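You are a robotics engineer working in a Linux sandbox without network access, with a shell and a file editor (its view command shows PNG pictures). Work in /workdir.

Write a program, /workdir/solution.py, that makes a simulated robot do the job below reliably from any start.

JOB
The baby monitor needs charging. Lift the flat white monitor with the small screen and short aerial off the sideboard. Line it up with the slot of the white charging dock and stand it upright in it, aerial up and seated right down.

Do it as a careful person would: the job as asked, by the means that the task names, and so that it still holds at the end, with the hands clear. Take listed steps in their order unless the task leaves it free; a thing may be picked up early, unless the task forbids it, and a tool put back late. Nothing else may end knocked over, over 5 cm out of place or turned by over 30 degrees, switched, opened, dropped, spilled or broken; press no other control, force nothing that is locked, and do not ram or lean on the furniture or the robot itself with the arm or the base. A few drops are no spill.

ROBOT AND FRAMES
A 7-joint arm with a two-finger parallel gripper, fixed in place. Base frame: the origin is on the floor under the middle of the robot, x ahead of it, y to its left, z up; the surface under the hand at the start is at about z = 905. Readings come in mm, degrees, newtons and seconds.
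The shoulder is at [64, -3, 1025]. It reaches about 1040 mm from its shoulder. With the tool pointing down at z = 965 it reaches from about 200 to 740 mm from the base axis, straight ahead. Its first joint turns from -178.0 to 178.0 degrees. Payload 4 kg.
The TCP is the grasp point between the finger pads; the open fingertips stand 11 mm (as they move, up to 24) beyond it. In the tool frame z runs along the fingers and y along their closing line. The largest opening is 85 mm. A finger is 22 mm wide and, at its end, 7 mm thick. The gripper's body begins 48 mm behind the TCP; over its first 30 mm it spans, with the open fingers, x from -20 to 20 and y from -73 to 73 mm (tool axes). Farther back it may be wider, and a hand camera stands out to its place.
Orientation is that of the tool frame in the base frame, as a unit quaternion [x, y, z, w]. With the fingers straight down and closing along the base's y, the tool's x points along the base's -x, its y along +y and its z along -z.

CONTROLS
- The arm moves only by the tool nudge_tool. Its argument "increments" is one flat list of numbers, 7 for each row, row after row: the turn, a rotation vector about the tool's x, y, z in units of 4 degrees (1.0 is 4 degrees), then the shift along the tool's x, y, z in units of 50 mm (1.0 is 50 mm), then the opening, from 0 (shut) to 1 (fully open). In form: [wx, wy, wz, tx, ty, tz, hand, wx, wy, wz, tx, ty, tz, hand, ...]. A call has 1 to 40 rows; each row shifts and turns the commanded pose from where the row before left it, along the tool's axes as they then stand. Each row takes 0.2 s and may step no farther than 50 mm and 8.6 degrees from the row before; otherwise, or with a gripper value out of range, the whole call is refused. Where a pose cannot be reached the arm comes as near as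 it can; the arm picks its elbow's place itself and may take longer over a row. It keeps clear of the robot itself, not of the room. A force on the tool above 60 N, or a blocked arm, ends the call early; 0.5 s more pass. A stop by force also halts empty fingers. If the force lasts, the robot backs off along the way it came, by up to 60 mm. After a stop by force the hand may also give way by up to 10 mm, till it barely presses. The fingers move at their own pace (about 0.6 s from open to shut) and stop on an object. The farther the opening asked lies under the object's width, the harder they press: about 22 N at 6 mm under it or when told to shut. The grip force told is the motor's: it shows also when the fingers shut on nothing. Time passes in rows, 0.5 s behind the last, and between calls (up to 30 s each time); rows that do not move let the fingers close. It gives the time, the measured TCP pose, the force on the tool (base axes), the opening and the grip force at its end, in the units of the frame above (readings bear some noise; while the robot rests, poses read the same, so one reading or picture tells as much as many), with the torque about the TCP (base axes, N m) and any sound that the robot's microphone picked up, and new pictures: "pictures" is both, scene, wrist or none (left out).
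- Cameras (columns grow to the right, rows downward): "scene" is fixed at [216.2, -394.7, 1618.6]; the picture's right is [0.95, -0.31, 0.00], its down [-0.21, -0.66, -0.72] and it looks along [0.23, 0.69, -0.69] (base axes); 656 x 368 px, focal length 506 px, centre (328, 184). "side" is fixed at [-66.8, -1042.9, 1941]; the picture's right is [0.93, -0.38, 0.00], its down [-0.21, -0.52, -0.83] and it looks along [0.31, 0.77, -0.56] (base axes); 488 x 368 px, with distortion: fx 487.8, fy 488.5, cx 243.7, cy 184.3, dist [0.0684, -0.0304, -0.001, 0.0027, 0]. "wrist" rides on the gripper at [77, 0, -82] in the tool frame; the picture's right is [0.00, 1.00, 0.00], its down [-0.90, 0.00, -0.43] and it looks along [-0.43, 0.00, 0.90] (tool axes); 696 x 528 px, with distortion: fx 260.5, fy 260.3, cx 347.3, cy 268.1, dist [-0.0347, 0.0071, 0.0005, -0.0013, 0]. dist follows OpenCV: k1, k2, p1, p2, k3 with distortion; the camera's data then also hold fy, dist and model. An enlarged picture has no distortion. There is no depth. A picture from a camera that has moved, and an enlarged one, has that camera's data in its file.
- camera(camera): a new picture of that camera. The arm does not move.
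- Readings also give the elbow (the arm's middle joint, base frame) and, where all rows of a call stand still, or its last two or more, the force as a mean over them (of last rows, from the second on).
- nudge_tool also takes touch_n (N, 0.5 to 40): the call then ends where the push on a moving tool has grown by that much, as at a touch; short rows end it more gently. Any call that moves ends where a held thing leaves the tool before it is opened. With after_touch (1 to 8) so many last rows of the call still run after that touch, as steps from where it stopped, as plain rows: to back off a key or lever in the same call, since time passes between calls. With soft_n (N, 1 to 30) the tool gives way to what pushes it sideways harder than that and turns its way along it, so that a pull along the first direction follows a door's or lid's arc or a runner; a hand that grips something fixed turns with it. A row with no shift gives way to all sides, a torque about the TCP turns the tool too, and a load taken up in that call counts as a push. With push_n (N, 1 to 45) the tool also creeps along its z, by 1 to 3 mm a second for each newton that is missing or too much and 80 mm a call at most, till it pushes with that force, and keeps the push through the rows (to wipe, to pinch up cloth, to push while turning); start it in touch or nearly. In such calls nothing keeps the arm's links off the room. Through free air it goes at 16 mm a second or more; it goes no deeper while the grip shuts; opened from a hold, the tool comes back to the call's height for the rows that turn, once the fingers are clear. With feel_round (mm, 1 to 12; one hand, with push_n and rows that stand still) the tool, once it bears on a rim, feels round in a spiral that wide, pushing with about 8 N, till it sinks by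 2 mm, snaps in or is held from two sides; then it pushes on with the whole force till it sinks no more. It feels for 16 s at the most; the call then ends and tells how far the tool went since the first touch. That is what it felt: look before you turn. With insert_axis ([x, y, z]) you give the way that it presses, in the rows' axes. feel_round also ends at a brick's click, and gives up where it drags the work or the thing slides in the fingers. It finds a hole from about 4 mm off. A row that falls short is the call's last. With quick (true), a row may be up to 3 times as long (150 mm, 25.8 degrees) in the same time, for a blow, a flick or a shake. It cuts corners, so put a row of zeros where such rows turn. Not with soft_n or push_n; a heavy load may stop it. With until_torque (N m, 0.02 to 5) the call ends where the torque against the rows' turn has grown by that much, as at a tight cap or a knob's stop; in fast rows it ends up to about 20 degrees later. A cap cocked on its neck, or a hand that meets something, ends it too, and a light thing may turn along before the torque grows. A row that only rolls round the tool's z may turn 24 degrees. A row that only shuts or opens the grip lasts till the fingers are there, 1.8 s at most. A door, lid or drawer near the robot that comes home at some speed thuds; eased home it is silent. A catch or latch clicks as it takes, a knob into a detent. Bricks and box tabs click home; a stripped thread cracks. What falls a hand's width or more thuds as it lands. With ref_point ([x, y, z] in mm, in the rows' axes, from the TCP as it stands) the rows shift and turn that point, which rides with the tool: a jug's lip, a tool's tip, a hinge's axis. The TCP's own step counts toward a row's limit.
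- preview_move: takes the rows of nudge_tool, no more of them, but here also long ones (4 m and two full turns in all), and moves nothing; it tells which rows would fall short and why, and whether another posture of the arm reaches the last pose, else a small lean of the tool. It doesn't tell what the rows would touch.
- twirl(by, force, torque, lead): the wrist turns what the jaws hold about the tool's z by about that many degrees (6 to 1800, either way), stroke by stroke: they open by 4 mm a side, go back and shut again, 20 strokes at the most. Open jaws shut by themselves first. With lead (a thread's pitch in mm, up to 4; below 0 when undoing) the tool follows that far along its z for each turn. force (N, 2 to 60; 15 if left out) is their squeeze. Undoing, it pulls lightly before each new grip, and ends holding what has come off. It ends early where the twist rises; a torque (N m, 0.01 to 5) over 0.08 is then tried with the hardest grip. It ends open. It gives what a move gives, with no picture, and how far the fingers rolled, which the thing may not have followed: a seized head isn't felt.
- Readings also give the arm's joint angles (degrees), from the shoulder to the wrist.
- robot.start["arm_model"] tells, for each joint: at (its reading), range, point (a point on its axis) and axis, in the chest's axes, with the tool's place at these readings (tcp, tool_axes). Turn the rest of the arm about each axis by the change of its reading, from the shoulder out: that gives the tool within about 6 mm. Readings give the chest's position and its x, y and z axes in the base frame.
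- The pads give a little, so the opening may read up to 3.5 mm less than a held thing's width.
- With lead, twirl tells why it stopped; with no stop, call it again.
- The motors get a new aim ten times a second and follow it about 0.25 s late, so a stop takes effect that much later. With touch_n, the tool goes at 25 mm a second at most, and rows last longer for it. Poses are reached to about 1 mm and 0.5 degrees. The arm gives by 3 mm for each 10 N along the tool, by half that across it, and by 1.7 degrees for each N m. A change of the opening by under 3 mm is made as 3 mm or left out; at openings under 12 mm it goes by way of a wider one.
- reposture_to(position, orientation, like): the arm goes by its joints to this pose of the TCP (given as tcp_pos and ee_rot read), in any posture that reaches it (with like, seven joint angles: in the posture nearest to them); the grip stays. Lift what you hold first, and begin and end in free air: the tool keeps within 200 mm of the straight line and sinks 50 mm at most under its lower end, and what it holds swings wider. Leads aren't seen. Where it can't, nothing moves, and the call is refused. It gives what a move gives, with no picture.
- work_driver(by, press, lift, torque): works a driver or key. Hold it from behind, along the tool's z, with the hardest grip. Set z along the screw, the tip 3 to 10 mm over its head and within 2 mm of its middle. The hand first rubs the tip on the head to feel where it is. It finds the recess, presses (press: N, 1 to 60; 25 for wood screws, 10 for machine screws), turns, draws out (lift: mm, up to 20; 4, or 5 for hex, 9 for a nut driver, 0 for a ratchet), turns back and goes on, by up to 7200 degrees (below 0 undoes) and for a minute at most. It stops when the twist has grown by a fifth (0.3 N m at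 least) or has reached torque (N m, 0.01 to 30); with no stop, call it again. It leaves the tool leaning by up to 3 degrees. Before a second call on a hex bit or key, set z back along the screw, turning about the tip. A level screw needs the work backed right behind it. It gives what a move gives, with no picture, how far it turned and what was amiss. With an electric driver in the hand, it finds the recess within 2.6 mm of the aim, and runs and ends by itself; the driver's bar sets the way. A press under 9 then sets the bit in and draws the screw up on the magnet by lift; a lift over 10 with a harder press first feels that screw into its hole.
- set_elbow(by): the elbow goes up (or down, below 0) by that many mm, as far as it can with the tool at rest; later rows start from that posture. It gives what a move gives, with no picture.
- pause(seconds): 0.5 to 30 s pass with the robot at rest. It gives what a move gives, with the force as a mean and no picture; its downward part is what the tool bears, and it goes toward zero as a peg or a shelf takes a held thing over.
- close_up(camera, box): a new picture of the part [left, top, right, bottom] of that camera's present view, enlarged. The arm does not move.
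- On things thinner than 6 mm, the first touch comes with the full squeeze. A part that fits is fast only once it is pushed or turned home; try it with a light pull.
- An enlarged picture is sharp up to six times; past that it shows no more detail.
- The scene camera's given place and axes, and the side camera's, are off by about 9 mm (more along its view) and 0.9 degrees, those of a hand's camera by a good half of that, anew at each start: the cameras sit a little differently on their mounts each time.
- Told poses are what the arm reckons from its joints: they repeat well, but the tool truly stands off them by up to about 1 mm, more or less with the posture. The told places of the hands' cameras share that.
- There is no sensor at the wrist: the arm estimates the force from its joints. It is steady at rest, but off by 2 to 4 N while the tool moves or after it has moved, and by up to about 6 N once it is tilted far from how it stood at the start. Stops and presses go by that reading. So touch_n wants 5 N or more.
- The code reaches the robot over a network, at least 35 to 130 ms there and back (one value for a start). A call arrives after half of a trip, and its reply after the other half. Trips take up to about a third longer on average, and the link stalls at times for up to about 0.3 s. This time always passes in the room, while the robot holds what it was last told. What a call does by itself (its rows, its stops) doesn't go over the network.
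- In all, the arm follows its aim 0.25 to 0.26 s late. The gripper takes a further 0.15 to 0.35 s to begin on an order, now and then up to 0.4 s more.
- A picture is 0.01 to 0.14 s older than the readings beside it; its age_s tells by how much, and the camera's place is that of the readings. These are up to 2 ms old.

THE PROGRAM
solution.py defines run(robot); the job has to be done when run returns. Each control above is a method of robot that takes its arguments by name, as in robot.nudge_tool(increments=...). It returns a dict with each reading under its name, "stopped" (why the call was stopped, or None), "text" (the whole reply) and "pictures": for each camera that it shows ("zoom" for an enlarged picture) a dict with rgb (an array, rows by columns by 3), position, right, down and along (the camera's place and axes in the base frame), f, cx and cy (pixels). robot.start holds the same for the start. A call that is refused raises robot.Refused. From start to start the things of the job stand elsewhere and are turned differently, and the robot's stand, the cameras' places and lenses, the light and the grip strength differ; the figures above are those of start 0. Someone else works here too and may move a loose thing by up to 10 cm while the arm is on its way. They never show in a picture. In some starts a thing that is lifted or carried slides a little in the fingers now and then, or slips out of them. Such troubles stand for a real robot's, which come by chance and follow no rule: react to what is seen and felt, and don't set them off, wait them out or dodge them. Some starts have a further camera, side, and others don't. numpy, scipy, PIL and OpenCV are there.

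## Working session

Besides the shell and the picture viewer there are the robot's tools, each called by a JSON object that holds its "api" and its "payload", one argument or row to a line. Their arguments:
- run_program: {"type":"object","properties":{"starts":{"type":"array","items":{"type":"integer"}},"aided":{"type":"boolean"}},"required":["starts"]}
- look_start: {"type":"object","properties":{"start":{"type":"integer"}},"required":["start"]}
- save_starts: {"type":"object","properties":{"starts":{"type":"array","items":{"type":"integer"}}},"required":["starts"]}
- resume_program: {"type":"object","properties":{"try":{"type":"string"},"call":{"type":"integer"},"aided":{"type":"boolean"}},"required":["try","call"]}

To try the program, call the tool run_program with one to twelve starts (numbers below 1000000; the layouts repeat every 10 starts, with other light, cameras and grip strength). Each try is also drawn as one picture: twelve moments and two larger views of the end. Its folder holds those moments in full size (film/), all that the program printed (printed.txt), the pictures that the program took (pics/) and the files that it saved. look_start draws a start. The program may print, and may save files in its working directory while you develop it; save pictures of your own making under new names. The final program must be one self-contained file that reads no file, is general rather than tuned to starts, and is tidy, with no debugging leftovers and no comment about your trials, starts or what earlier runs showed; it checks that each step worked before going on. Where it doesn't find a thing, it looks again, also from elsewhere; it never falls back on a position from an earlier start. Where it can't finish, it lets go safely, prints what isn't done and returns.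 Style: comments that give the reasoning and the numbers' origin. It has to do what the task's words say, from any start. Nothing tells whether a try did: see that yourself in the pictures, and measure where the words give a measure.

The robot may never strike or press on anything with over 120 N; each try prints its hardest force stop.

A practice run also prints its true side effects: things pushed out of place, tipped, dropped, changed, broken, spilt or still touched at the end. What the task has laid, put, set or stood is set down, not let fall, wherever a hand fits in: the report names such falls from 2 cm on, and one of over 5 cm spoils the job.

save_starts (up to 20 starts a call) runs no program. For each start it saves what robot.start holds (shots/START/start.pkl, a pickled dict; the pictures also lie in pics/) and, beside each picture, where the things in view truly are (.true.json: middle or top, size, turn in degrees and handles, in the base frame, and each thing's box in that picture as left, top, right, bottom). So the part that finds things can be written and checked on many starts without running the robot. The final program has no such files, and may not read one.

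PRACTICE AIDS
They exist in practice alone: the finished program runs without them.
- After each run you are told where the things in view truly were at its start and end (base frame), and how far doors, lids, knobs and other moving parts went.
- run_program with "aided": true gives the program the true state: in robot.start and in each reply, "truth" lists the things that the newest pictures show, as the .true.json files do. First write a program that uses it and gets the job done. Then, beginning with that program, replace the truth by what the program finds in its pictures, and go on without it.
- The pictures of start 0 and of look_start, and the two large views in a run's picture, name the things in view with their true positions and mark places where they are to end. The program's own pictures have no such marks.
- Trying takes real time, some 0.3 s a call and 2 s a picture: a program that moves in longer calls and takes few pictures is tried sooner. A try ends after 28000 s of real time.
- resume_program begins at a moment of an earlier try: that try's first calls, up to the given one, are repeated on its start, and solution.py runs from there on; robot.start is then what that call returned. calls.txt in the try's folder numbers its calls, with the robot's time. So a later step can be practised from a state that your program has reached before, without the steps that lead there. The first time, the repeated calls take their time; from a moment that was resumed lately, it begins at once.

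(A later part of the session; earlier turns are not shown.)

```bash
cd /workdir && cat build.sh && wc -l src/*.py && cat src/a_head.py src/b_vision.py
```

```text
#!/bin/bash
# build.sh [dev]
cd /workdir; cat src/[a-e]_*.py > solution.py; [ "$1" = dev ] && cat src/z_dev.py $2 >> solution.py; python3 -m py_compile solution.py; wc -l solution.py
  114 src/a_head.py
  317 src/b_vision.py
  385 src/c_plan.py
  473 src/d_job.py
   58 src/z_dev.py
 1347 total
"""Stand the baby monitor in its charging dock.

The hand camera finds both things by their white outlines on the wood and is calibrated on the
dock. A grip is chosen that suits both places. The monitor is carried low, is watched in the
fingers all the way, is lowered into the slot by touch and is measured once more after letting go.
Whatever goes wrong leads back to looking for the monitor and planning anew.

Lengths are in mm and angles in degrees. A pose is a 4 x 4 matrix in the base frame.
"""
import contextlib
import copy
import itertools

import cv2
import numpy as np
from scipy.ndimage import map_coordinates
from scipy.spatial.transform import Rotation

TOP = 905.0  # the sideboard's top, from the task
X, Y, Z = np.eye(3)


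# ------------------------------------------------------------------------------------------ poses

def shift(vector):
    pose = np.eye(4)
    pose[:3, 3] = vector
    return pose


def turn(vector):
    """The rotation about a vector, by its length in degrees."""
    pose = np.eye(4)
    pose[:3, :3] = cv2.Rodrigues(np.radians(vector, dtype=float))[0]
    return pose


def turn_of(pose):
    return np.degrees(cv2.Rodrigues(pose[:3, :3])[0].ravel())


def invert(pose):
    return np.linalg.inv(pose)


def apply(pose, points):
    return np.asarray(points) @ pose[:3, :3].T + pose[:3, 3]


def norm(vectors):
    return np.linalg.norm(vectors, axis=-1)


def bearing(vector):
    return np.degrees(np.arctan2(vector[1], vector[0]))


def angle(a, b):
    return np.degrees(np.arctan2(norm(np.cross(a, b)), a @ b))


def on_top(x, y, yaw):
    return shift([x, y, TOP]) @ turn(yaw * Z)


DOWN = turn(180 * Y)  # the tool with its fingers down and its camera towards -x


# ----------------------------------------------------------------------------------------- shapes

def rounded_box(half_x, half_y, height, radius):
    """Points that span a box with rounded edges, standing on the origin."""
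    half = np.array([half_x, half_y, height / 2])
    ways = np.array([way for way in itertools.product((0, 1), repeat=3) if any(way)])
    corner = half - radius + radius * ways / norm(ways)[:, None]
    return np.vstack([corner * s for s in itertools.product((-1, 1), repeat=3)]) + half[2] * Z


def ring(half_x, half_y, radius, height):
    """Points that span a level rectangle with rounded corners."""
    arc = np.radians([0, 30, 60, 90])
    corner = np.c_[np.cos(arc), np.sin(arc)] * radius + [half_x - radius, half_y - radius]
    flat = np.vstack([corner * s for s in itertools.product((-1, 1), repeat=2)])
    return np.c_[flat, np.full(len(flat), height)]


class Thing:
    """A thing as convex white parts, with the poses in which it can rest on the origin."""

    def __init__(self, name, parts, block, rests):
        self.name, self.parts, self.rests = name, parts, rests
        self.points = np.vstack(parts)
        self.middle = np.array([0, 0, block[2] / 2])
        # Points on the edges of a block somewhat smaller and of one somewhat larger than the thing.
        grid = np.array(list(itertools.product((-1, -0.4, 0.4, 1), repeat=3)))
        edges = grid[(np.abs(grid) == 1).sum(axis=1) >= 2]
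        self.within = self.middle + edges * (np.array(block) / 2 - 7)
        self.around = self.middle + edges * (np.array(block) / 2 + [9, 9, 3])


# The sizes are those of the two products, measured in enlarged pictures. Each has its origin in
# the middle of its underside, x along its width and its front (screen, lamps) towards -y.
BODY = rounded_box(38, 14, 105, 7.5)
AERIAL = np.vstack([ring(4, 4, 4, 101), ring(4, 4, 4, 135)]) + 28 * X
STANDING = np.eye(4)
LYING = shift([0, 52.5, 14]) @ turn(90 * X)
ON_SIDE = shift([-52.5, 0, 38]) @ turn(90 * Y)
MONITOR = Thing("monitor", [BODY, AERIAL], (76, 28, 105), [STANDING, LYING, ON_SIDE])

RIM, SEAT = 30.0, 12.0  # heights of the dock's rim and of its slot's floor; the slot is 84 x 34
PLATE = rounded_box(55.3, 45.3, 8, 2.4)
COLLAR = np.vstack([ring(50.5, 25, 7.5, 8), ring(50.5, 25, 7.5, RIM - 3), ring(47.5, 22, 4.5, RIM)])
LAMPS = np.array([[-6, -36, 8.5], [6, -36, 8.5]])
DOCK = Thing("dock", [PLATE, COLLAR], (110, 90, 20), [STANDING])


# ----------------------------------------------------------------------------------------- vision

def white_of(picture):
    """The colour of white under this light: wood has little blue, so the bluest pixels are white."""
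    rgb = cv2.blur(picture["rgb"], (5, 5)).reshape(-1, 3).astype(float)
    white = np.median(rgb[rgb[:, 2] >= np.percentile(rgb[:, 2], 95)], axis=0)
    return white / white[2]


class View:
    """A picture as maps that depend little on the light, with the camera that took it.

    `mount` is how the camera truly sits, seen from where it is said to sit.
    """

    def __init__(self, picture, white, mount):
        rgb = cv2.GaussianBlur(picture["rgb"].astype(np.float32), (0, 0), 0.8) / white
        rgb /= max(np.percentile(rgb[::4, ::4].min(axis=2), 98), 1)
        red, green, self.blue = np.moveaxis(rgb + 0.06, 2, 0)  # the offset calms the dark parts
        self.light = rgb.mean(axis=2) + 0.01
        self.warm = np.log(red / self.blue)  # white 0, wood 1.2, wood with a glare on it 0.5
        self.cool = np.log(green / red)  # wood below 0, white 0, the mint aerial 0.2, teal over 0.5
        self.wood = np.clip((self.warm - 0.3) / 0.3, 0, 1)
        self.white = (1 - self.wood) * (self.light > 0.25)
        self.told = shift(picture["position"])
        self.told[:3, :3] = np.transpose([picture["right"], picture["down"], picture["along"]])
        self.mount = mount
        self.focal = np.array([picture["f"], picture.get("fy", picture["f"])])
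        self.centre = np.array([picture["cx"], picture["cy"]]) - 0.5  # told from the pixel's corner
        self.lens = picture.get("dist", np.zeros(5))
        self.size = np.array(rgb.shape[1::-1])

    @property
    def camera(self):
        return self.told @ self.mount

    def project(self, points):
        seen = apply(invert(self.camera), points)
        flat = seen[..., :2] / np.maximum(seen[..., 2:], 1)
        r2 = np.minimum((flat ** 2).sum(axis=-1, keepdims=True), 3)
        return flat * (1 + self.lens[0] * r2 + self.lens[1] * r2 ** 2) * self.focal + self.centre

    def scale(self, point):
        """Pixels to the millimetre at a point."""
        return self.focal[0] / max(apply(invert(self.camera), point)[2], 30)

    def shows(self, pixels):
        return ((pixels >= 0) & (pixels <= self.size - 1)).all(axis=-1)

    def read(self, chart, pixels, outside=0.0):
        return map_coordinates(chart, [pixels[..., 1], pixels[..., 0]], order=1, cval=outside)

    def at(self, chart, points):
        return self.read(chart, self.project(points))


class Outline:
    """Evenly spaced points on the outline of a convex part in a view, with outward normals."""

    def __init__(self, view, part, pose):
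        pixels = view.project(apply(pose, part))
        hull = cv2.convexHull(pixels.astype(np.float32), returnPoints=False)[:, 0]
        after = np.roll(hull, -1)
        sides = pixels[after] - pixels[hull]
        self.corners = pixels[hull]
        self.facing = sides[:, ::-1] * [1, -1] / np.maximum(norm(sides), 1e-6)[:, None]
        run = np.r_[0, np.cumsum(norm(sides))]
        step = 2.5 * view.scale(apply(pose, part.mean(axis=0)))
        where = np.interp(np.arange(0, run[-1], step)[:400], run, np.arange(len(run)))
        side, share = where.astype(int) % len(hull), where[:, None] % 1
        self.points = part[hull[side]] * (1 - share) + part[after[side]] * share
        self.pixels = view.project(apply(pose, self.points))
        self.normals = self.facing[side]

    def covers(self, pixels):
        return ((pixels[:, None] - self.corners) * self.facing).sum(axis=2).max(axis=1) < 2


def free_outline(view, thing, pose, others):
    """The outline points of a thing that are in the picture and not on another white part."""
    outlines = [Outline(view, part, pose) for part in thing.parts]
    covers = [Outline(view, part, place) for other, place in others for part in other.parts]
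    found = []
    for outline in outlines:
        keep = view.shows(outline.pixels)
        for cover in outlines + covers:
            if cover is not outline:
                keep &= ~cover.covers(outline.pixels)
        found.append((outline.points[keep], outline.pixels[keep], outline.normals[keep]))
    return [np.vstack(column) for column in zip(*found)]


def find_edges(view, pixels, normals, reach, any_edge=False):
    """How far along each normal the step from white to wood lies (pixels; nan where none does).

    With `any_edge`, a sharp step in brightness will do where there is no wood behind. Such steps
    are everywhere, so they only serve for an outline that is already nearly right.
    """
    steps = np.arange(-int(reach) - 3, int(reach) + 4)
    lines, steps = pixels[:, None] + normals[:, None] * steps[:, None], steps[2:-2]

    def steepest(rise, least):
        near = np.abs(steps - steps[rise.argmax(axis=1), None]) <= 3
        peak = rise.max(axis=1)
        weight = np.maximum(rise - peak[:, None] / 2, 0) * near
        offset = weight @ steps / np.maximum(weight.sum(axis=1), 1e-9)
        # The black fingers are as grey as the white things, so the inner side must also be bright.
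        bright = view.read(view.light, pixels + normals * (offset[:, None] - 3)) > 0.3
        return np.where((peak > least) & bright, offset, np.nan)

    warm = view.read(view.warm, lines, np.nan)
    offsets = steepest(np.nan_to_num(warm[:, 4:] - warm[:, :-4]), 0.25)
    if any_edge:
        tone = np.log(view.read(view.light, lines, np.nan))
        sharp = steepest(np.nan_to_num(np.abs(tone[:, 3:-1] - tone[:, 1:-3])), 0.08)
        offsets = np.where(np.isnan(offsets), sharp, offsets)
    return offsets


def merit(view, thing, pose, others=()):
    """The share of the outline that lies on an edge, less thrice the share with wood on its inner side."""
    _, pixels, normals = free_outline(view, thing, pose, others)
    if len(pixels) < 20:
        return 0.0
    scale = view.scale(apply(pose, thing.middle))
    close = max(1.2 * scale, 1.0)
    hits = np.abs(find_edges(view, pixels, normals, 2 * close, any_edge=True)) < close
    inner = pixels - normals * max(3 * scale, 2.5)
    misses = (view.read(view.wood, inner) > 0.9) & (view.read(view.light, inner) > 0.25)
    return hits.mean() - 3 * misses.mean()


# The ways in which a fit may move a thing, as rows of [shift, turn] that are all about as likely.
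FREE = 10 * np.eye(6)
ON_TOP = FREE[[0, 1, 5]]
LEVEL = FREE[[0, 1, 2, 5]]  # the height is left free for the error of the camera's place
# The task gives the error of the hand camera's mount as about 5 mm, more along its view, and 0.5 deg.
MOUNT_ERROR = np.array([5, 5, 8, 0.5, 0.5, 0.5])
WIDE, NARROW = (14, 9, 5, 3, 2, 1.5), (3, 2, 1.5, 1)  # how far off edges are sought, round by round


def fit(views, thing, pose, ways, others=(), reaches=WIDE, calibrate=False):
    """Move a thing until its outline lies on the edges in all the views, and give its pose.

    With `calibrate`, the camera's mount is fitted along with it and is left in the views.
    """
    middle = apply(pose, thing.middle)

    def posed(values):
        move = values[:len(ways)] @ ways
        if calibrate:
            error = values[len(ways):] * MOUNT_ERROR
            for view in views:
                view.mount = shift(error[:3]) @ turn(error[3:])
        return shift(middle + move[:3]) @ turn(move[3:]) @ shift(-middle) @ pose

    def gaps(values, edges):
        place = posed(values)
        return np.concatenate([((view.project(apply(place, points)) - pixels) * normals).sum(axis=1)
                               for view, points, pixels, normals in edges])

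    values = np.zeros(len(ways) + 6 * calibrate)
    unit = np.eye(len(values))
    for reach in reaches:
        edges, place = [], posed(values)
        for view in views:
            points, pixels, normals = free_outline(view, thing, place, others)
            scale = view.scale(middle)
            offsets = find_edges(view, pixels, normals, reach * scale, any_edge=reach <= 3)
            keep = np.isfinite(offsets)
            pixels = pixels + normals * offsets[:, None]
            edges.append((view, points[keep], pixels[keep], normals[keep] / scale))
        for _ in range(4):
            gap = gaps(values, edges)
            slopes = np.array([gaps(values + 1e-3 * step, edges) - gap for step in unit]) / 1e-3
            weighted = slopes / (1 + (4 * gap / reach) ** 2)  # stray edges count for little
            prior = reach / 4  # holds what the edges leave open
            values -= np.linalg.solve(weighted @ slopes.T + prior * unit, weighted @ gap + prior * values)
    return posed(values)


def guesses(view, thing, others=(), centre=(0, 0), radius=1100, count=12):
    """The likeliest resting poses of a thing in a wide view: white within, wood around.

    Unless told otherwise, it is sought as far as the arm reaches.
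    """
    grid = np.arange(-radius, radius, 8.0)
    spots = np.stack(np.meshgrid(grid, grid, [TOP]), axis=-1).reshape(-1, 3)
    spots = spots[norm(spots[:, :2]) < radius] + np.r_[centre, 0]
    white = view.white.copy()
    for other, place in others:
        for part in other.parts:
            cv2.fillConvexPoly(white, Outline(view, part, place).corners.round().astype(np.int32), 0.6)
    likely = (1 - view.wood) * (cv2.blur(white, (21, 21)) > 0.2)
    found = []
    for rest in thing.rests:
        near = spots[view.at(likely, spots + apply(rest, thing.middle)) > 0.5]
        near = near[view.at(view.wood, near[:, None] + ring(85, 85, 85, 0)).mean(axis=1) > 0.25]
        poses = [turn(yaw * Z) @ rest for yaw in range(0, 180, 15)]
        scores = np.array([view.at(view.wood, near[:, None] + apply(pose, thing.around)).mean(axis=1)
                           + 2 * view.at(white, near[:, None] + apply(pose, thing.within)).mean(axis=1)
                           for pose in poses])
        for _ in range(count if len(near) else 0):
            yaw, spot = np.unravel_index(scores.argmax(), scores.shape)
            found.append(shift(near[spot]) @ poses[yaw])
            scores[:, norm(near - near[spot]) < 25] = -1
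    return found


def lowest(pose):
    """How high the monitor's lowest point is over the top."""
    return apply(pose, MONITOR.points)[:, 2].min() - TOP


def face_right_way(view, thing, pose):
    """The outline is much the same after a half turn; the aerial or the lamps tell which is right.

    Gives the pose and how plainly that mark shows (from 1 on it is plain).
    """
    if thing is DOCK:
        poses = [pose, pose @ turn(180 * Z)]
        marks = [view.at(view.light, apply(pose, LAMPS * [4, 1, 1])).mean()
                 / max(view.at(view.light, apply(pose, LAMPS)).min(), 0.1) / 2 for pose in poses]
    else:
        poses = [pose @ shift(thing.middle) @ turn(180 * axis) @ shift(-thing.middle)
                 for axis in (0 * X, Z, X, Y)]
        poses = [other for other in poses if lowest(other) > lowest(pose) - 10]
        stalk = np.linspace([28, 0, 110], [28, 0, 132], 12)
        marks = [2 * np.mean(np.abs(view.at(view.cool, apply(pose, stalk)) - 0.25) < 0.18) for pose in poses]
    return poses[np.argmax(marks)], max(marks)


def by_merit(found):
    return sorted(found, key=lambda option: -option[1])


def settle(view, thing, pose, ways, others=()):
    """Fit a thing from a rough pose. Gives the pose and its merit, which is 1 at best."""
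    found = []
    for reaches in (NARROW, WIDE, WIDE):
        pose, mark = face_right_way(view, thing, fit([view], thing, pose, ways, others, reaches))
        doubt = 0.3 if thing is MONITOR and mark < 1 else 0  # the dock's lamps hide behind its collar
        found.append((pose, merit(view, thing, pose, others) - doubt))
    return by_merit(found)[0]


def nearest_rest(monitor):
    """The resting pose on the origin that has the same side up as the monitor has."""
    flips = [shift(MONITOR.middle) @ turn(180 * axis) @ shift(-MONITOR.middle) for axis in (0 * Z, Z)]
    rests = [rest @ flip for rest in MONITOR.rests for flip in flips]
    return max(rests, key=lambda rest: rest[2, :3] @ monitor[2, :3])


def rested(monitor):
    """The monitor laid flat on the top under it."""
    rest = nearest_rest(monitor)
    return on_top(*apply(monitor, MONITOR.middle)[:2], bearing((monitor @ invert(rest))[:3, 0])) @ rest


def measure(view, thing, pose, others):
    """As `settle`, for a camera whose mount is known: a thing is taken to rest flat on the top or
    in the slot, unless it fits clearly better leaning on something."""
    if thing is DOCK:
        return settle(view, thing, on_top(*pose[:2, 3], bearing(pose[:3, 0])), ON_TOP, others)
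    flat = rested(pose)
    if flat[2, 2] > 0.9 and any(norm((flat - dock)[:2, 3]) < 20 for _, dock in others):
        flat = shift(SEAT * Z) @ flat
    flat, loose = settle(view, thing, flat, ON_TOP, others), settle(view, thing, pose, FREE, others)
    return loose if loose[1] > flat[1] + 0.1 and -3 < lowest(loose[0]) < RIM + 3 else flat


def in_fingers(view, tool, before, may_swing):
    """The held monitor's pose and its merit. It can slide down between the pads, and swing there."""
    x, y, z = tool[:3, :3].T
    slides = np.c_[np.array([10 * Z, np.cross(y, Z), 0.3 * y]), np.zeros((3, 3))]
    swings = np.vstack([slides * [[1], [10], [1]], np.r_[0 * y, 10 * y]])

    def best(seeds, ways, count):
        seeds = sorted(seeds, key=lambda pose: -merit(view, MONITOR, pose))[:count]
        poses = [fit([view], MONITOR, pose, ways, reaches=NARROW) for pose in seeds]
        return by_merit((pose, merit(view, MONITOR, pose)) for pose in poses)[0]

    found = best([before], swings if may_swing else slides, 1)
    slid = [shift(-down * Z) @ before for down in range(-18, 55, 3)]
    swung = [shift(tool[:3, 3]) @ turn(swing * y) @ shift(aside * np.cross(y, Z) - tool[:3, 3]) @ pose
             for pose in slid[2::2] for aside in (0, -3, 3, -7, 7, -12, 12)
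             for swing in (0, -3, 3, -6, 6, -10, 10, -15, 15, -22, 22, -30, 30, -40, 40)]
    other = best(slid, slides, 4)
    if other[1] > found[1] + 0.08:
        found = other
    if may_swing:
        other = best(swung, swings, 10)
        if other[1] > max(found[1] + 0.1, 0.63):
            found = other
    return found


def cord_in_slot(views, dock):
    """Where along the slot (x of the dock) the cord lies across it, or None.

    The cord is 6 mm thick and, being in the light, is brighter than the slot on both its sides.
    """
    along = np.arange(-38, 39.0)
    across = np.arange(-12, 13, 2.0)
    ridges = []
    for slant in np.linspace(-0.6, 0.6, 13):
        x = along[:, None] + slant * across
        line = np.stack([x, across + 0 * x, RIM + 0 * x], axis=-1)
        shown = []
        for view in views:
            left, cord, right = (view.at(view.blue, apply(dock, line + side * X)) for side in (-5, 0, 5))
            shown.append(np.median(cord / np.maximum(np.maximum(left, right), 0.06), axis=1))
        ridges.append(np.min(shown, axis=0))
    ridge = np.max(ridges, axis=0)
    return along[ridge.argmax()] if ridge.max() > 1.1 else None
```

```bash
cd /workdir && cat -n src/c_plan.py
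```

```text
     1	
     2	
     3	# --------------------------------------------------------------------------------------- planning
     4	
     5	OPEN = 85.0
     6	SAFE = 160.0  # the empty hand travels this high over the top; the docked aerial ends at 147
     7	CARRY = RIM + 5  # the foot's height when carried: just over all that is on the way
     8	OVER = RIM + 20  # its height when crossing the rim, with room for a slide in the fingers
     9	# Distances from the dock's middle. The corners of the dock and of the monitor take up 112 mm.
    10	NEAR = 115.0  # nearer than this, they may meet
    11	WAITING = 130.0  # where the monitor is turned to line up with the slot
    12	RESTING = 155.0  # where it is set down for a new grip
    13	
    14	
    15	def fingertip(opening):
    16	    """How far the fingertips stand beyond the TCP: the task gives 11 mm open and 24 mm at most."""
    17	    return 24 - 13 * (opening / OPEN) ** 2
    18	
    19	
    20	def hand_balls(opening):
    21	    """Balls (x, y, z, radius in the tool frame) that cover the gripper, its camera and the wrist."""
    22	    balls = [(0, 0, -100, 42), (77, 0, -88, 32), (-55, 0, -112, 28), (55, 25, -170, 35), (55, -25, -170, 35),
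    23	             (0, 0, -160, 48), (0, 0, -235, 50), (0, 0, -310, 60)]
    24	    for side in (-1, 1):
    25	        balls += [(x, side * (opening / 2 + 3.5), fingertip(opening) - 3, 4) for x in (-7.5, 7.5)]
    26	        balls += [(0, side * (opening / 2 + 14), -28, 15), (0, side * (45 + opening / 9), -65, 19)]
    27	    return np.array(balls, float)
    28	
    29	
    30	def hand_height(tool, opening=OPEN):
    31	    balls = hand_balls(opening)
    32	    return (apply(tool, balls[:, :3])[:, 2] - balls[:, 3]).min() - TOP
    33	
    34	
    35	def backed_off(tool, height=SAFE, least=0.0):
    36	    """The pose back along the fingers at which the hand has a height over the top."""
    37	    return tool @ shift(-max(least, (height - hand_height(tool)) / max(-tool[2, 2], 0.3)) * Z)
    38	
    39	
    40	def clear_of(monitor, tool):
    41	    """The pose back along the fingers at which the hand has left the monitor and is higher than it."""
    42	    highest = apply(monitor, MONITOR.points)[:, 2].max() - TOP
    43	    return backed_off(tool, np.clip(highest + 25, 80, SAFE), least=75)
    44	
    45	
    46	def hung(monitor, height=CARRY):
    47	    return shift((height - lowest(monitor)) * Z) @ monitor
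    48	
    49	
    50	def placed_at(pose, other):
    51	    """One pose's orientation at another's place."""
    52	    return shift(other[:3, 3] - pose[:3, 3]) @ pose
    53	
    54	
    55	def sweep(start, end, step=35, degrees=7, long_way=False, upright=False):
    56	    """Poses from one to another. The turn is made of a tilt and a spin about the tool's own z or,
    57	    to keep a held thing upright, about the vertical. A spin can go either way round."""
    58	    first, last = (placed_at(pose, np.eye(4)) for pose in (start, end))
    59	    if not upright:
    60	        first, last = first.T, last.T
    61	    change = last @ first.T
    62	    axis = np.cross(change[2, :3], Z)
    63	    tilt = angle(change[2, :3], Z) * axis / max(norm(axis), 1e-9)
    64	    spin = bearing((change @ turn(-tilt))[:3, 0])
    65	    if long_way:
    66	        spin -= np.copysign(360, spin)
    67	    way = end[:3, 3] - start[:3, 3]
    68	    count = int(max(norm(way) / step, np.hypot(spin, norm(tilt)) / degrees)) + 1
    69	    poses = []
    70	    for share in np.arange(1, count + 1) / count:
    71	        turned = turn(share * spin * Z) @ turn(share * tilt) @ first
    72	        poses.append(shift(start[:3, 3] + share * way) @ (turned if upright else turned.T))
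    73	    return poses
    74	
    75	
    76	def ways_round(start, end, via, upright=False):
    77	    """Paths from one pose to another: turning on the way, at either end or at a further place."""
    78	    for long_way in (False, True):
    79	        yield sweep(start, end, long_way=long_way, upright=upright)
    80	        for place in [end, start] + via:
    81	            before, after = placed_at(start, place), placed_at(end, place)
    82	            yield (sweep(start, before) + sweep(before, after, long_way=long_way, upright=upright)
    83	                   + sweep(after, end))
    84	
    85	
    86	class Arm:
    87	    """The arm's kinematics, to try a motion before it is made."""
    88	
    89	    def __init__(self, start):
    90	        model = start["arm_model"]
    91	        chest, tool = shift(start["chest position"]), shift(model["tcp"])
    92	        chest[:3, :3], tool[:3, :3] = np.transpose(start["chest axes"]), np.transpose(model["tool_axes"])
    93	        self.told, self.tool = np.array(model["at"]), chest @ tool
    94	        self.points = apply(chest, model["point"])
    95	        self.axes = model["axis"] @ chest[:3, :3].T / norm(model["axis"])[:, None]
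    96	        self.wrist = apply(invert(self.tool), self.points[5])
    97	        # A margin for the real arm's own choice of posture; the elbow is never quite stretched.
    98	        self.low, self.high = np.transpose(model["range"]) + [[4], [-4]]
    99	        self.low[3] = 14
   100	
   101	    def stretch(self, tool):
   102	        """The distance from the shoulder to the wrist; the links allow 735 mm."""
   103	        return norm(apply(tool, self.wrist) - self.points[1])
   104	
   105	    def towards(self, joints, goal):
   106	        """The least change of the joints that brings the tool to a pose, as the arm itself moves."""
   107	        for _ in range(25):
   108	            links, points, axes = np.eye(4), [], []
   109	            for point, axis, change in zip(self.points, self.axes, np.radians(joints - self.told)):
   110	                points.append(apply(links, point))
   111	                axes.append(links[:3, :3] @ axis)
   112	                links[:3, :3] = links[:3, :3] @ cv2.Rodrigues(axis * change)[0]
   113	                links[:3, 3] = points[-1] - links[:3, :3] @ point
   114	            tool = links @ self.tool
   115	            error = np.r_[(goal - tool)[:3, 3] / 300, np.radians(turn_of(goal @ invert(tool)))]
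   116	            if np.abs(error).max() < 0.003:
   117	                return joints
   118	            slopes = np.c_[np.cross(axes, tool[:3, 3] - points) / 300, axes]
   119	            change = np.degrees(slopes @ np.linalg.solve(slopes.T @ slopes + 1e-4 * np.eye(6), error))
   120	            joints = joints + change / max(1, np.abs(change).max() / 20)
   121	        return None
   122	
   123	    def follow(self, joints, path):
   124	        """The joints at the end of a path, or None where the arm cannot follow it."""
   125	        low, high = np.minimum(self.low, joints - 1), np.maximum(self.high, joints + 1)
   126	        for goal in path:
   127	            joints = self.towards(joints, goal)
   128	            if joints is None or (joints < low).any() or (joints > high).any():
   129	                return None
   130	        return joints
   131	
   132	    def posture(self, tool):
   133	        """The plain posture for a pose: the elbow up, in the upright plane through the wrist."""
   134	        heading = bearing(apply(tool, self.wrist) - self.points[1])
   135	        roll = (bearing(tool[:3, 0]) - heading + 180) % 360 - 180
   136	        return self.towards(np.array([heading, 30, 0, 60, 0, 85, roll]), tool)
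   137	
   138	
   139	class Room:
   140	    """What the hand keeps clear of: the top, the wall behind it and the coloured things on it."""
   141	
   142	    def __init__(self, view, dock, monitor):
   143	        # The wall's foot is the longest line beyond the dock with wood before it and white behind.
   144	        centre = dock[:3, 3]
   145	        gaps, runs = np.arange(30, 500, 3.0), np.arange(-450, 451, 30.0)
   146	        best = 0.1
   147	        self.normal, self.distance = np.r_[centre[:2], 0] / norm(centre[:2]), norm(centre[:2]) + 220
   148	        for heading in bearing(centre) + np.arange(-85, 85):
   149	            normal, along = turn(heading * Z)[:3, :2].T
   150	            line = centre + gaps[:, None, None] * normal + runs[:, None] * along
   151	            score = sum(view.at(view.wood, line - near * normal) * view.at(view.white, line + near * normal)
   152	                        for near in (5, 15)) * view.at(view.white, line + 80 * normal) / 2
   153	            score = score.mean(axis=1)
   154	            if score.max() > best:
   155	                best, self.normal, self.distance = score.max(), normal, centre @ normal + gaps[score.argmax()]
   156	        self.along = np.cross(self.normal, Z)
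   157	
   158	        # A coloured thing is taken to cover all of the top that it hides.
   159	        cool, hidden = view.cool.copy(), Outline(view, BODY, monitor).corners.round().astype(np.int32)
   160	        cv2.fillConvexPoly(cool, hidden, 0)
   161	        cool = cv2.erode(cool, np.ones((5, 5)))
   162	        spots = np.array([self.spot(depth, centre @ self.along + run)
   163	                          for depth in range(0, 450, 10) for run in range(-800, 800, 10)])
   164	        self.clutter = spots[view.at(cool, spots) > 0.5]
   165	        self.view, self.wood = view, view.wood.copy()
   166	        cv2.fillConvexPoly(self.wood, hidden, 1)
   167	
   168	    def depth(self, points):
   169	        """The distance from the wall."""
   170	        return self.distance - points @ self.normal
   171	
   172	    def spot(self, depth, run):
   173	        return (self.distance - depth) * self.normal + run * self.along + TOP * Z
   174	
   175	    def covered(self, spot):
   176	        """The share of the top round a spot that is not bare wood; the cord covers about 0.06."""
   177	        patch = np.array(list(itertools.product(np.arange(-45, 46, 3.0), np.arange(-45, 46, 3.0), [0])))
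   178	        return 1 - self.view.at(self.wood, spot + patch).mean()
   179	
   180	    def cost(self, tool, opening, dock):
   181	        """How tight a pose of the hand is; infinite where it would touch."""
   182	        balls = hand_balls(opening)
   183	        centres, radii = apply(tool, balls[:, :3]), balls[:, 3]
   184	        wall = (self.depth(centres) - radii).min()
   185	        gaps = [centres[:, 2] - TOP]
   186	        for part in DOCK.parts:
   187	            gaps.append(norm(np.maximum(np.abs(apply(invert(dock), centres)) - part.max(axis=0), 0)))
   188	        if wall < 16 or (gaps - radii).min() < 1:
   189	            return np.inf
   190	        cost = 2 * max(0, 55 - wall)  # the plug stands 35 mm out of the wall, the switch less
   191	        low = centres[:, 2] - radii < TOP + SAFE
   192	        if len(self.clutter) and low.any():
   193	            gap = (norm(centres[low, None, :2] - self.clutter[:, :2]) - radii[low, None]).min()
   194	            cost += 5 * max(0, 25 - gap)
   195	        return cost
   196	
   197	
   198	class Grip:
   199	    """A way to hold the monitor: `pose` is the tool's in the monitor's frame."""
   200	
   201	    def __init__(self, across, lean, place, flipped, cost):
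   202	        closing = np.eye(4) if across is Y else turn(90 * Z)
   203	        self.pose = shift(place) @ turn(-lean * across) @ closing @ turn(180 * flipped * Z) @ DOWN
   204	        self.width = 28 if across is Y else 76
   205	        self.opening = min(self.width + 30, OPEN)  # for letting go
   206	        self.cost = cost + 100 * max(self.pose[2, 0], 0)  # a camera on the upper side sees little
   207	
   208	
   209	def all_grips():
   210	    """The deepest grips that keep the body within 33 mm behind the TCP, where the fingers' links
   211	    begin to close in, and the aerial 5 mm from the palm.
   212	
   213	    Straight down across the thickness is best. Leaning grips reach farther and can stand a fallen
   214	    monitor up. An upright grip across the width has the aerial under the palm and so is shallow.
   215	    """
   216	    table = [(Y, 0, (-3, 0, 77), 0), (Y, 15, (-4, 0, 79), 8), (Y, 30, (-9, 0, 82), 20), (Y, 45, (-12, 0, 83), 35),
   217	             (X, 0, (0, 0, 94), 120)]
   218	    for side in (-1, 1):
   219	        table += [(X, side * 20, (0, 0, 93), 110), (X, side * 35, (0, 0, 75), 25),
   220	                  (X, side * 50, (0, side * 6, 72), 35), (X, side * 65, (0, side * 6, 68), 50),
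   221	                  (X, side * 78, (0, side * 4, 64), 55), (X, side * 90, (0, side * 3, 60), 60),
   222	                  (X, side * 105, (0, side * 4, 52), 70), (X, side * 120, (0, side * 6, 45), 80),
   223	                  (Y, side * 60, (side * -17, 0, 72), 70)]
   224	    return [Grip(across, lean, place, flipped, cost)
   225	            for across, lean, place, cost in table for flipped in (False, True)]
   226	
   227	
   228	class Planner:
   229	    """Chooses grips, places and paths that the arm can make without touching anything."""
   230	
   231	    def __init__(self, arm, room, dock):
   232	        self.arm, self.room, self.dock = arm, room, dock
   233	        self.grips = all_grips()
   234	
   235	    def cost(self, tool, opening):
   236	        stretch = self.arm.stretch(tool)
   237	        if stretch > 730:
   238	            return np.inf
   239	        return self.room.cost(tool, opening, self.dock) + max(0, stretch - 690)
   240	
   241	    def follow(self, joints, path, opening):
   242	        if joints is None or any(np.isinf(self.cost(tool, opening)) for tool in path):
   243	            return None
   244	        return self.arm.follow(joints, path)
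   245	
   246	    def travel(self, joints, start, end):
   247	        """A path for the empty hand, high over the things, and the joints at its end."""
   248	        middle = (start[:3, 3] + end[:3, 3])[:2]
   249	        inner = shift(np.r_[450 * middle / norm(middle), TOP + SAFE + 80])
   250	        floor = min(hand_height(start), hand_height(end), SAFE) - 10
   251	        for path in ways_round(start, end, [inner]):
   252	            if min(hand_height(tool) for tool in path) > floor:
   253	                after = self.follow(joints, path, OPEN)
   254	                if after is not None:
   255	                    return path, after
   256	        return None, None
   257	
   258	    def viewpoint(self, joints, tool, target, monitor, earlier, leans=(0, 15, 30)):
   259	        """A path to where the hand camera sees a point from near by, and not as in earlier views."""
   260	        options = []
   261	        for lean, way, heading in itertools.product(leans, (0, -60, 60), range(0, 360, 30)):
   262	            tilt = turn(-lean * turn((bearing(target) + way) * Z)[:3, 1])
   263	            pose = backed_off(shift(target) @ tilt @ turn(heading * Z) @ DOWN @ shift([-20, 0, -130]))
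   264	            cost = self.cost(pose, OPEN) + norm(turn_of(invert(tool) @ pose)) / 10 + lean / 2
   265	            cost += sum(2 * max(0, 90 - angle(pose[:3, 1], view.camera[:3, 0])) for view in earlier)
   266	            # White on white shows no outline: the monitor should have neither dock nor wall behind it.
   267	            eye, body = apply(pose, [77, 0, -82]), apply(monitor, BODY)
   268	            behind = eye + (body - eye) * (eye[2] - TOP) / (eye[2] - body[:, 2:])
   269	            on_dock = (np.abs(apply(invert(self.dock), behind)[:, :2]) < [65, 55]).all(axis=1)
   270	            cost += 200 * np.mean(on_dock | (self.room.depth(behind) < 10))
   271	            if np.isfinite(cost) and (lean or not way):
   272	                options.append((cost, pose))
   273	        paths = []
   274	        for cost, pose in sorted(options, key=lambda option: option[0]):
   275	            path, _ = self.travel(joints, tool, pose)
   276	            if path:
   277	                paths.append((cost + len(path), path))
   278	            if len(paths) == 8:
   279	                break
   280	        return min(paths, key=lambda option: option[0])[1] if paths else None
   281	
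   282	    def free_spots(self, monitor, radius):
   283	        """Bare places round the dock, on the monitor's side and away from the wall and the edge."""
   284	        room, dock, middle = self.room, self.dock[:3, 3], apply(monitor, MONITOR.middle)
   285	        deepest = max(280, room.depth(middle))
   286	        side = np.copysign(1, (middle - dock) @ room.along) * room.along
   287	
   288	        def cost(spot):
   289	            depth = room.depth(spot)
   290	            unfit = depth < 130 or depth > deepest or (spot - dock) @ side < -40
   291	            return 1000 * (unfit + min(room.covered(spot), 0.1)) + norm(spot - middle) + abs(depth - 230)
   292	
   293	        return sorted((dock + radius * turn(heading * Z)[:3, 0] for heading in range(0, 360, 20)), key=cost)[:3]
   294	
   295	    def gap(self, monitor):
   296	        """The level distance from the monitor's middle to the dock's."""
   297	        return norm((apply(monitor, MONITOR.middle) - self.dock[:3, 3])[:2])
   298	
   299	    def aloft(self, monitor):
   300	        """The monitor at the height at which it is carried there."""
   301	        return hung(monitor, OVER if self.gap(monitor) < NEAR else CARRY)
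   302	
   303	    def in_dock(self, backwards, aside=0.0):
   304	        return self.dock @ shift([aside, 0, SEAT]) @ turn(180 * backwards * Z)
   305	
   306	    def grip_cost(self, monitor, grip, opening):
   307	        tool = monitor @ grip.pose
   308	        if tool[2, 2] > -0.35:
   309	            return np.inf
   310	        return self.cost(tool, opening) + self.cost(clear_of(monitor, tool), opening) / 2
   311	
   312	    def rank(self, monitor, goals):
   313	        """All pairs of a grip and a goal that fit at both ends, the cheapest first."""
   314	        pairs = []
   315	        for grip in self.grips:
   316	            here = grip.cost + self.grip_cost(monitor, grip, OPEN)
   317	            if np.isfinite(here):
   318	                pairs += [(here + cost + self.grip_cost(goal, grip, grip.opening), grip, goal)
   319	                          for cost, goal in goals]
   320	        return sorted((pair for pair in pairs if np.isfinite(pair[0])), key=lambda pair: pair[0])
   321	
   322	    def goals(self, monitor):
   323	        """Lists of (cost, pose), each one grip farther from the end than the one before: in the
   324	        dock, standing on the top and, for a fallen monitor, lying there in a handier way.
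   325	
   326	        A place on the top costs what the way on from it does.
   327	        """
   328	        goals = [(0, self.in_dock(False)), (100, self.in_dock(True))]  # the screen is best in front
   329	        yield goals
   330	        spots = list(enumerate(self.free_spots(monitor, RESTING)))
   331	        fallen = [nearest_rest(monitor)] if monitor[2, 2] < 0.7 else []
   332	        onward = dict.fromkeys(self.grips, np.inf)
   333	        for rest in [STANDING] + 2 * fallen:
   334	            for grip, (cost, goal) in itertools.product(self.grips, goals):
   335	                onward[grip] = min(onward[grip], grip.cost + cost + self.grip_cost(goal, grip, grip.opening))
   336	            goals = []
   337	            for (order, spot), yaw in itertools.product(spots, range(0, 360, 30)):
   338	                pose = shift(spot) @ turn(yaw * Z) @ rest
   339	                cost = min(onward[grip] + self.grip_cost(pose, grip, OPEN) for grip in self.grips)
   340	                if np.isfinite(cost):
   341	                    goals.append((cost + 30 * order, pose))
   342	            yield goals
   343	
   344	    def carry(self, joints, monitor, grip, goal):
   345	        """The monitor's path from where it hangs to a free spot, turned as the goal is, or None.
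   346	
   347	        The rest of the way is tried too: over the goal, down, and the open hand back out.
   348	        """
   349	        centre = shift(MONITOR.middle)
   350	        ends = [[hung(goal), goal]]
   351	        if self.gap(goal) < 20:
   352	            stages = [placed_at(goal, shift(spot)) for spot in self.free_spots(monitor, WAITING)]
   353	            ends = [[hung(stage), hung(stage, OVER), hung(goal, OVER), goal] for stage in stages]
   354	        end = goal @ grip.pose
   355	        for poses in ends:
   356	            stage = poses[0]
   357	            rest = [pose @ grip.pose for a, b in zip(poses, poses[1:]) for pose in sweep(a, b)]
   358	            for path in ways_round(hung(monitor) @ centre, stage @ centre, [], upright=True):
   359	                path = [self.aloft(pose @ invert(centre)) for pose in path]
   360	                after = self.follow(joints, [pose @ grip.pose for pose in path] + rest, grip.width)
   361	                if self.follow(after, sweep(end, clear_of(goal, end)), grip.opening) is not None:
   362	                    return [self.aloft(monitor)] + path
   363	        return None
   364	
   365	    def choose(self, joints, tool, monitor):
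   366	        """A grip, a goal, the empty hand's path to the grip and the monitor's path, or None."""
   367	        for goals in self.goals(monitor):
   368	            reached = {}
   369	            for _, grip, goal in self.rank(monitor, goals)[:15]:
   370	                if grip not in reached:
   371	                    hold = monitor @ grip.pose
   372	                    path, after = self.travel(joints, tool, clear_of(monitor, hold))
   373	                    after = self.follow(after, sweep(clear_of(monitor, hold), hold), OPEN)
   374	                    lift = sweep(hold, self.aloft(monitor) @ grip.pose)
   375	                    reached[grip] = path, self.follow(after, lift, grip.width)
   376	                path, after = reached[grip]
   377	                onward = after is not None and self.carry(after, monitor, grip, goal)
   378	                if onward:
   379	                    return grip, goal, path, onward
   380	        return None
   381	
   382	
   383	def distance(thing, pose, other):
   384	    """How far any point of a thing lies apart in two poses."""
   385	    return norm(apply(pose, thing.points) - apply(other, thing.points)).max()
```

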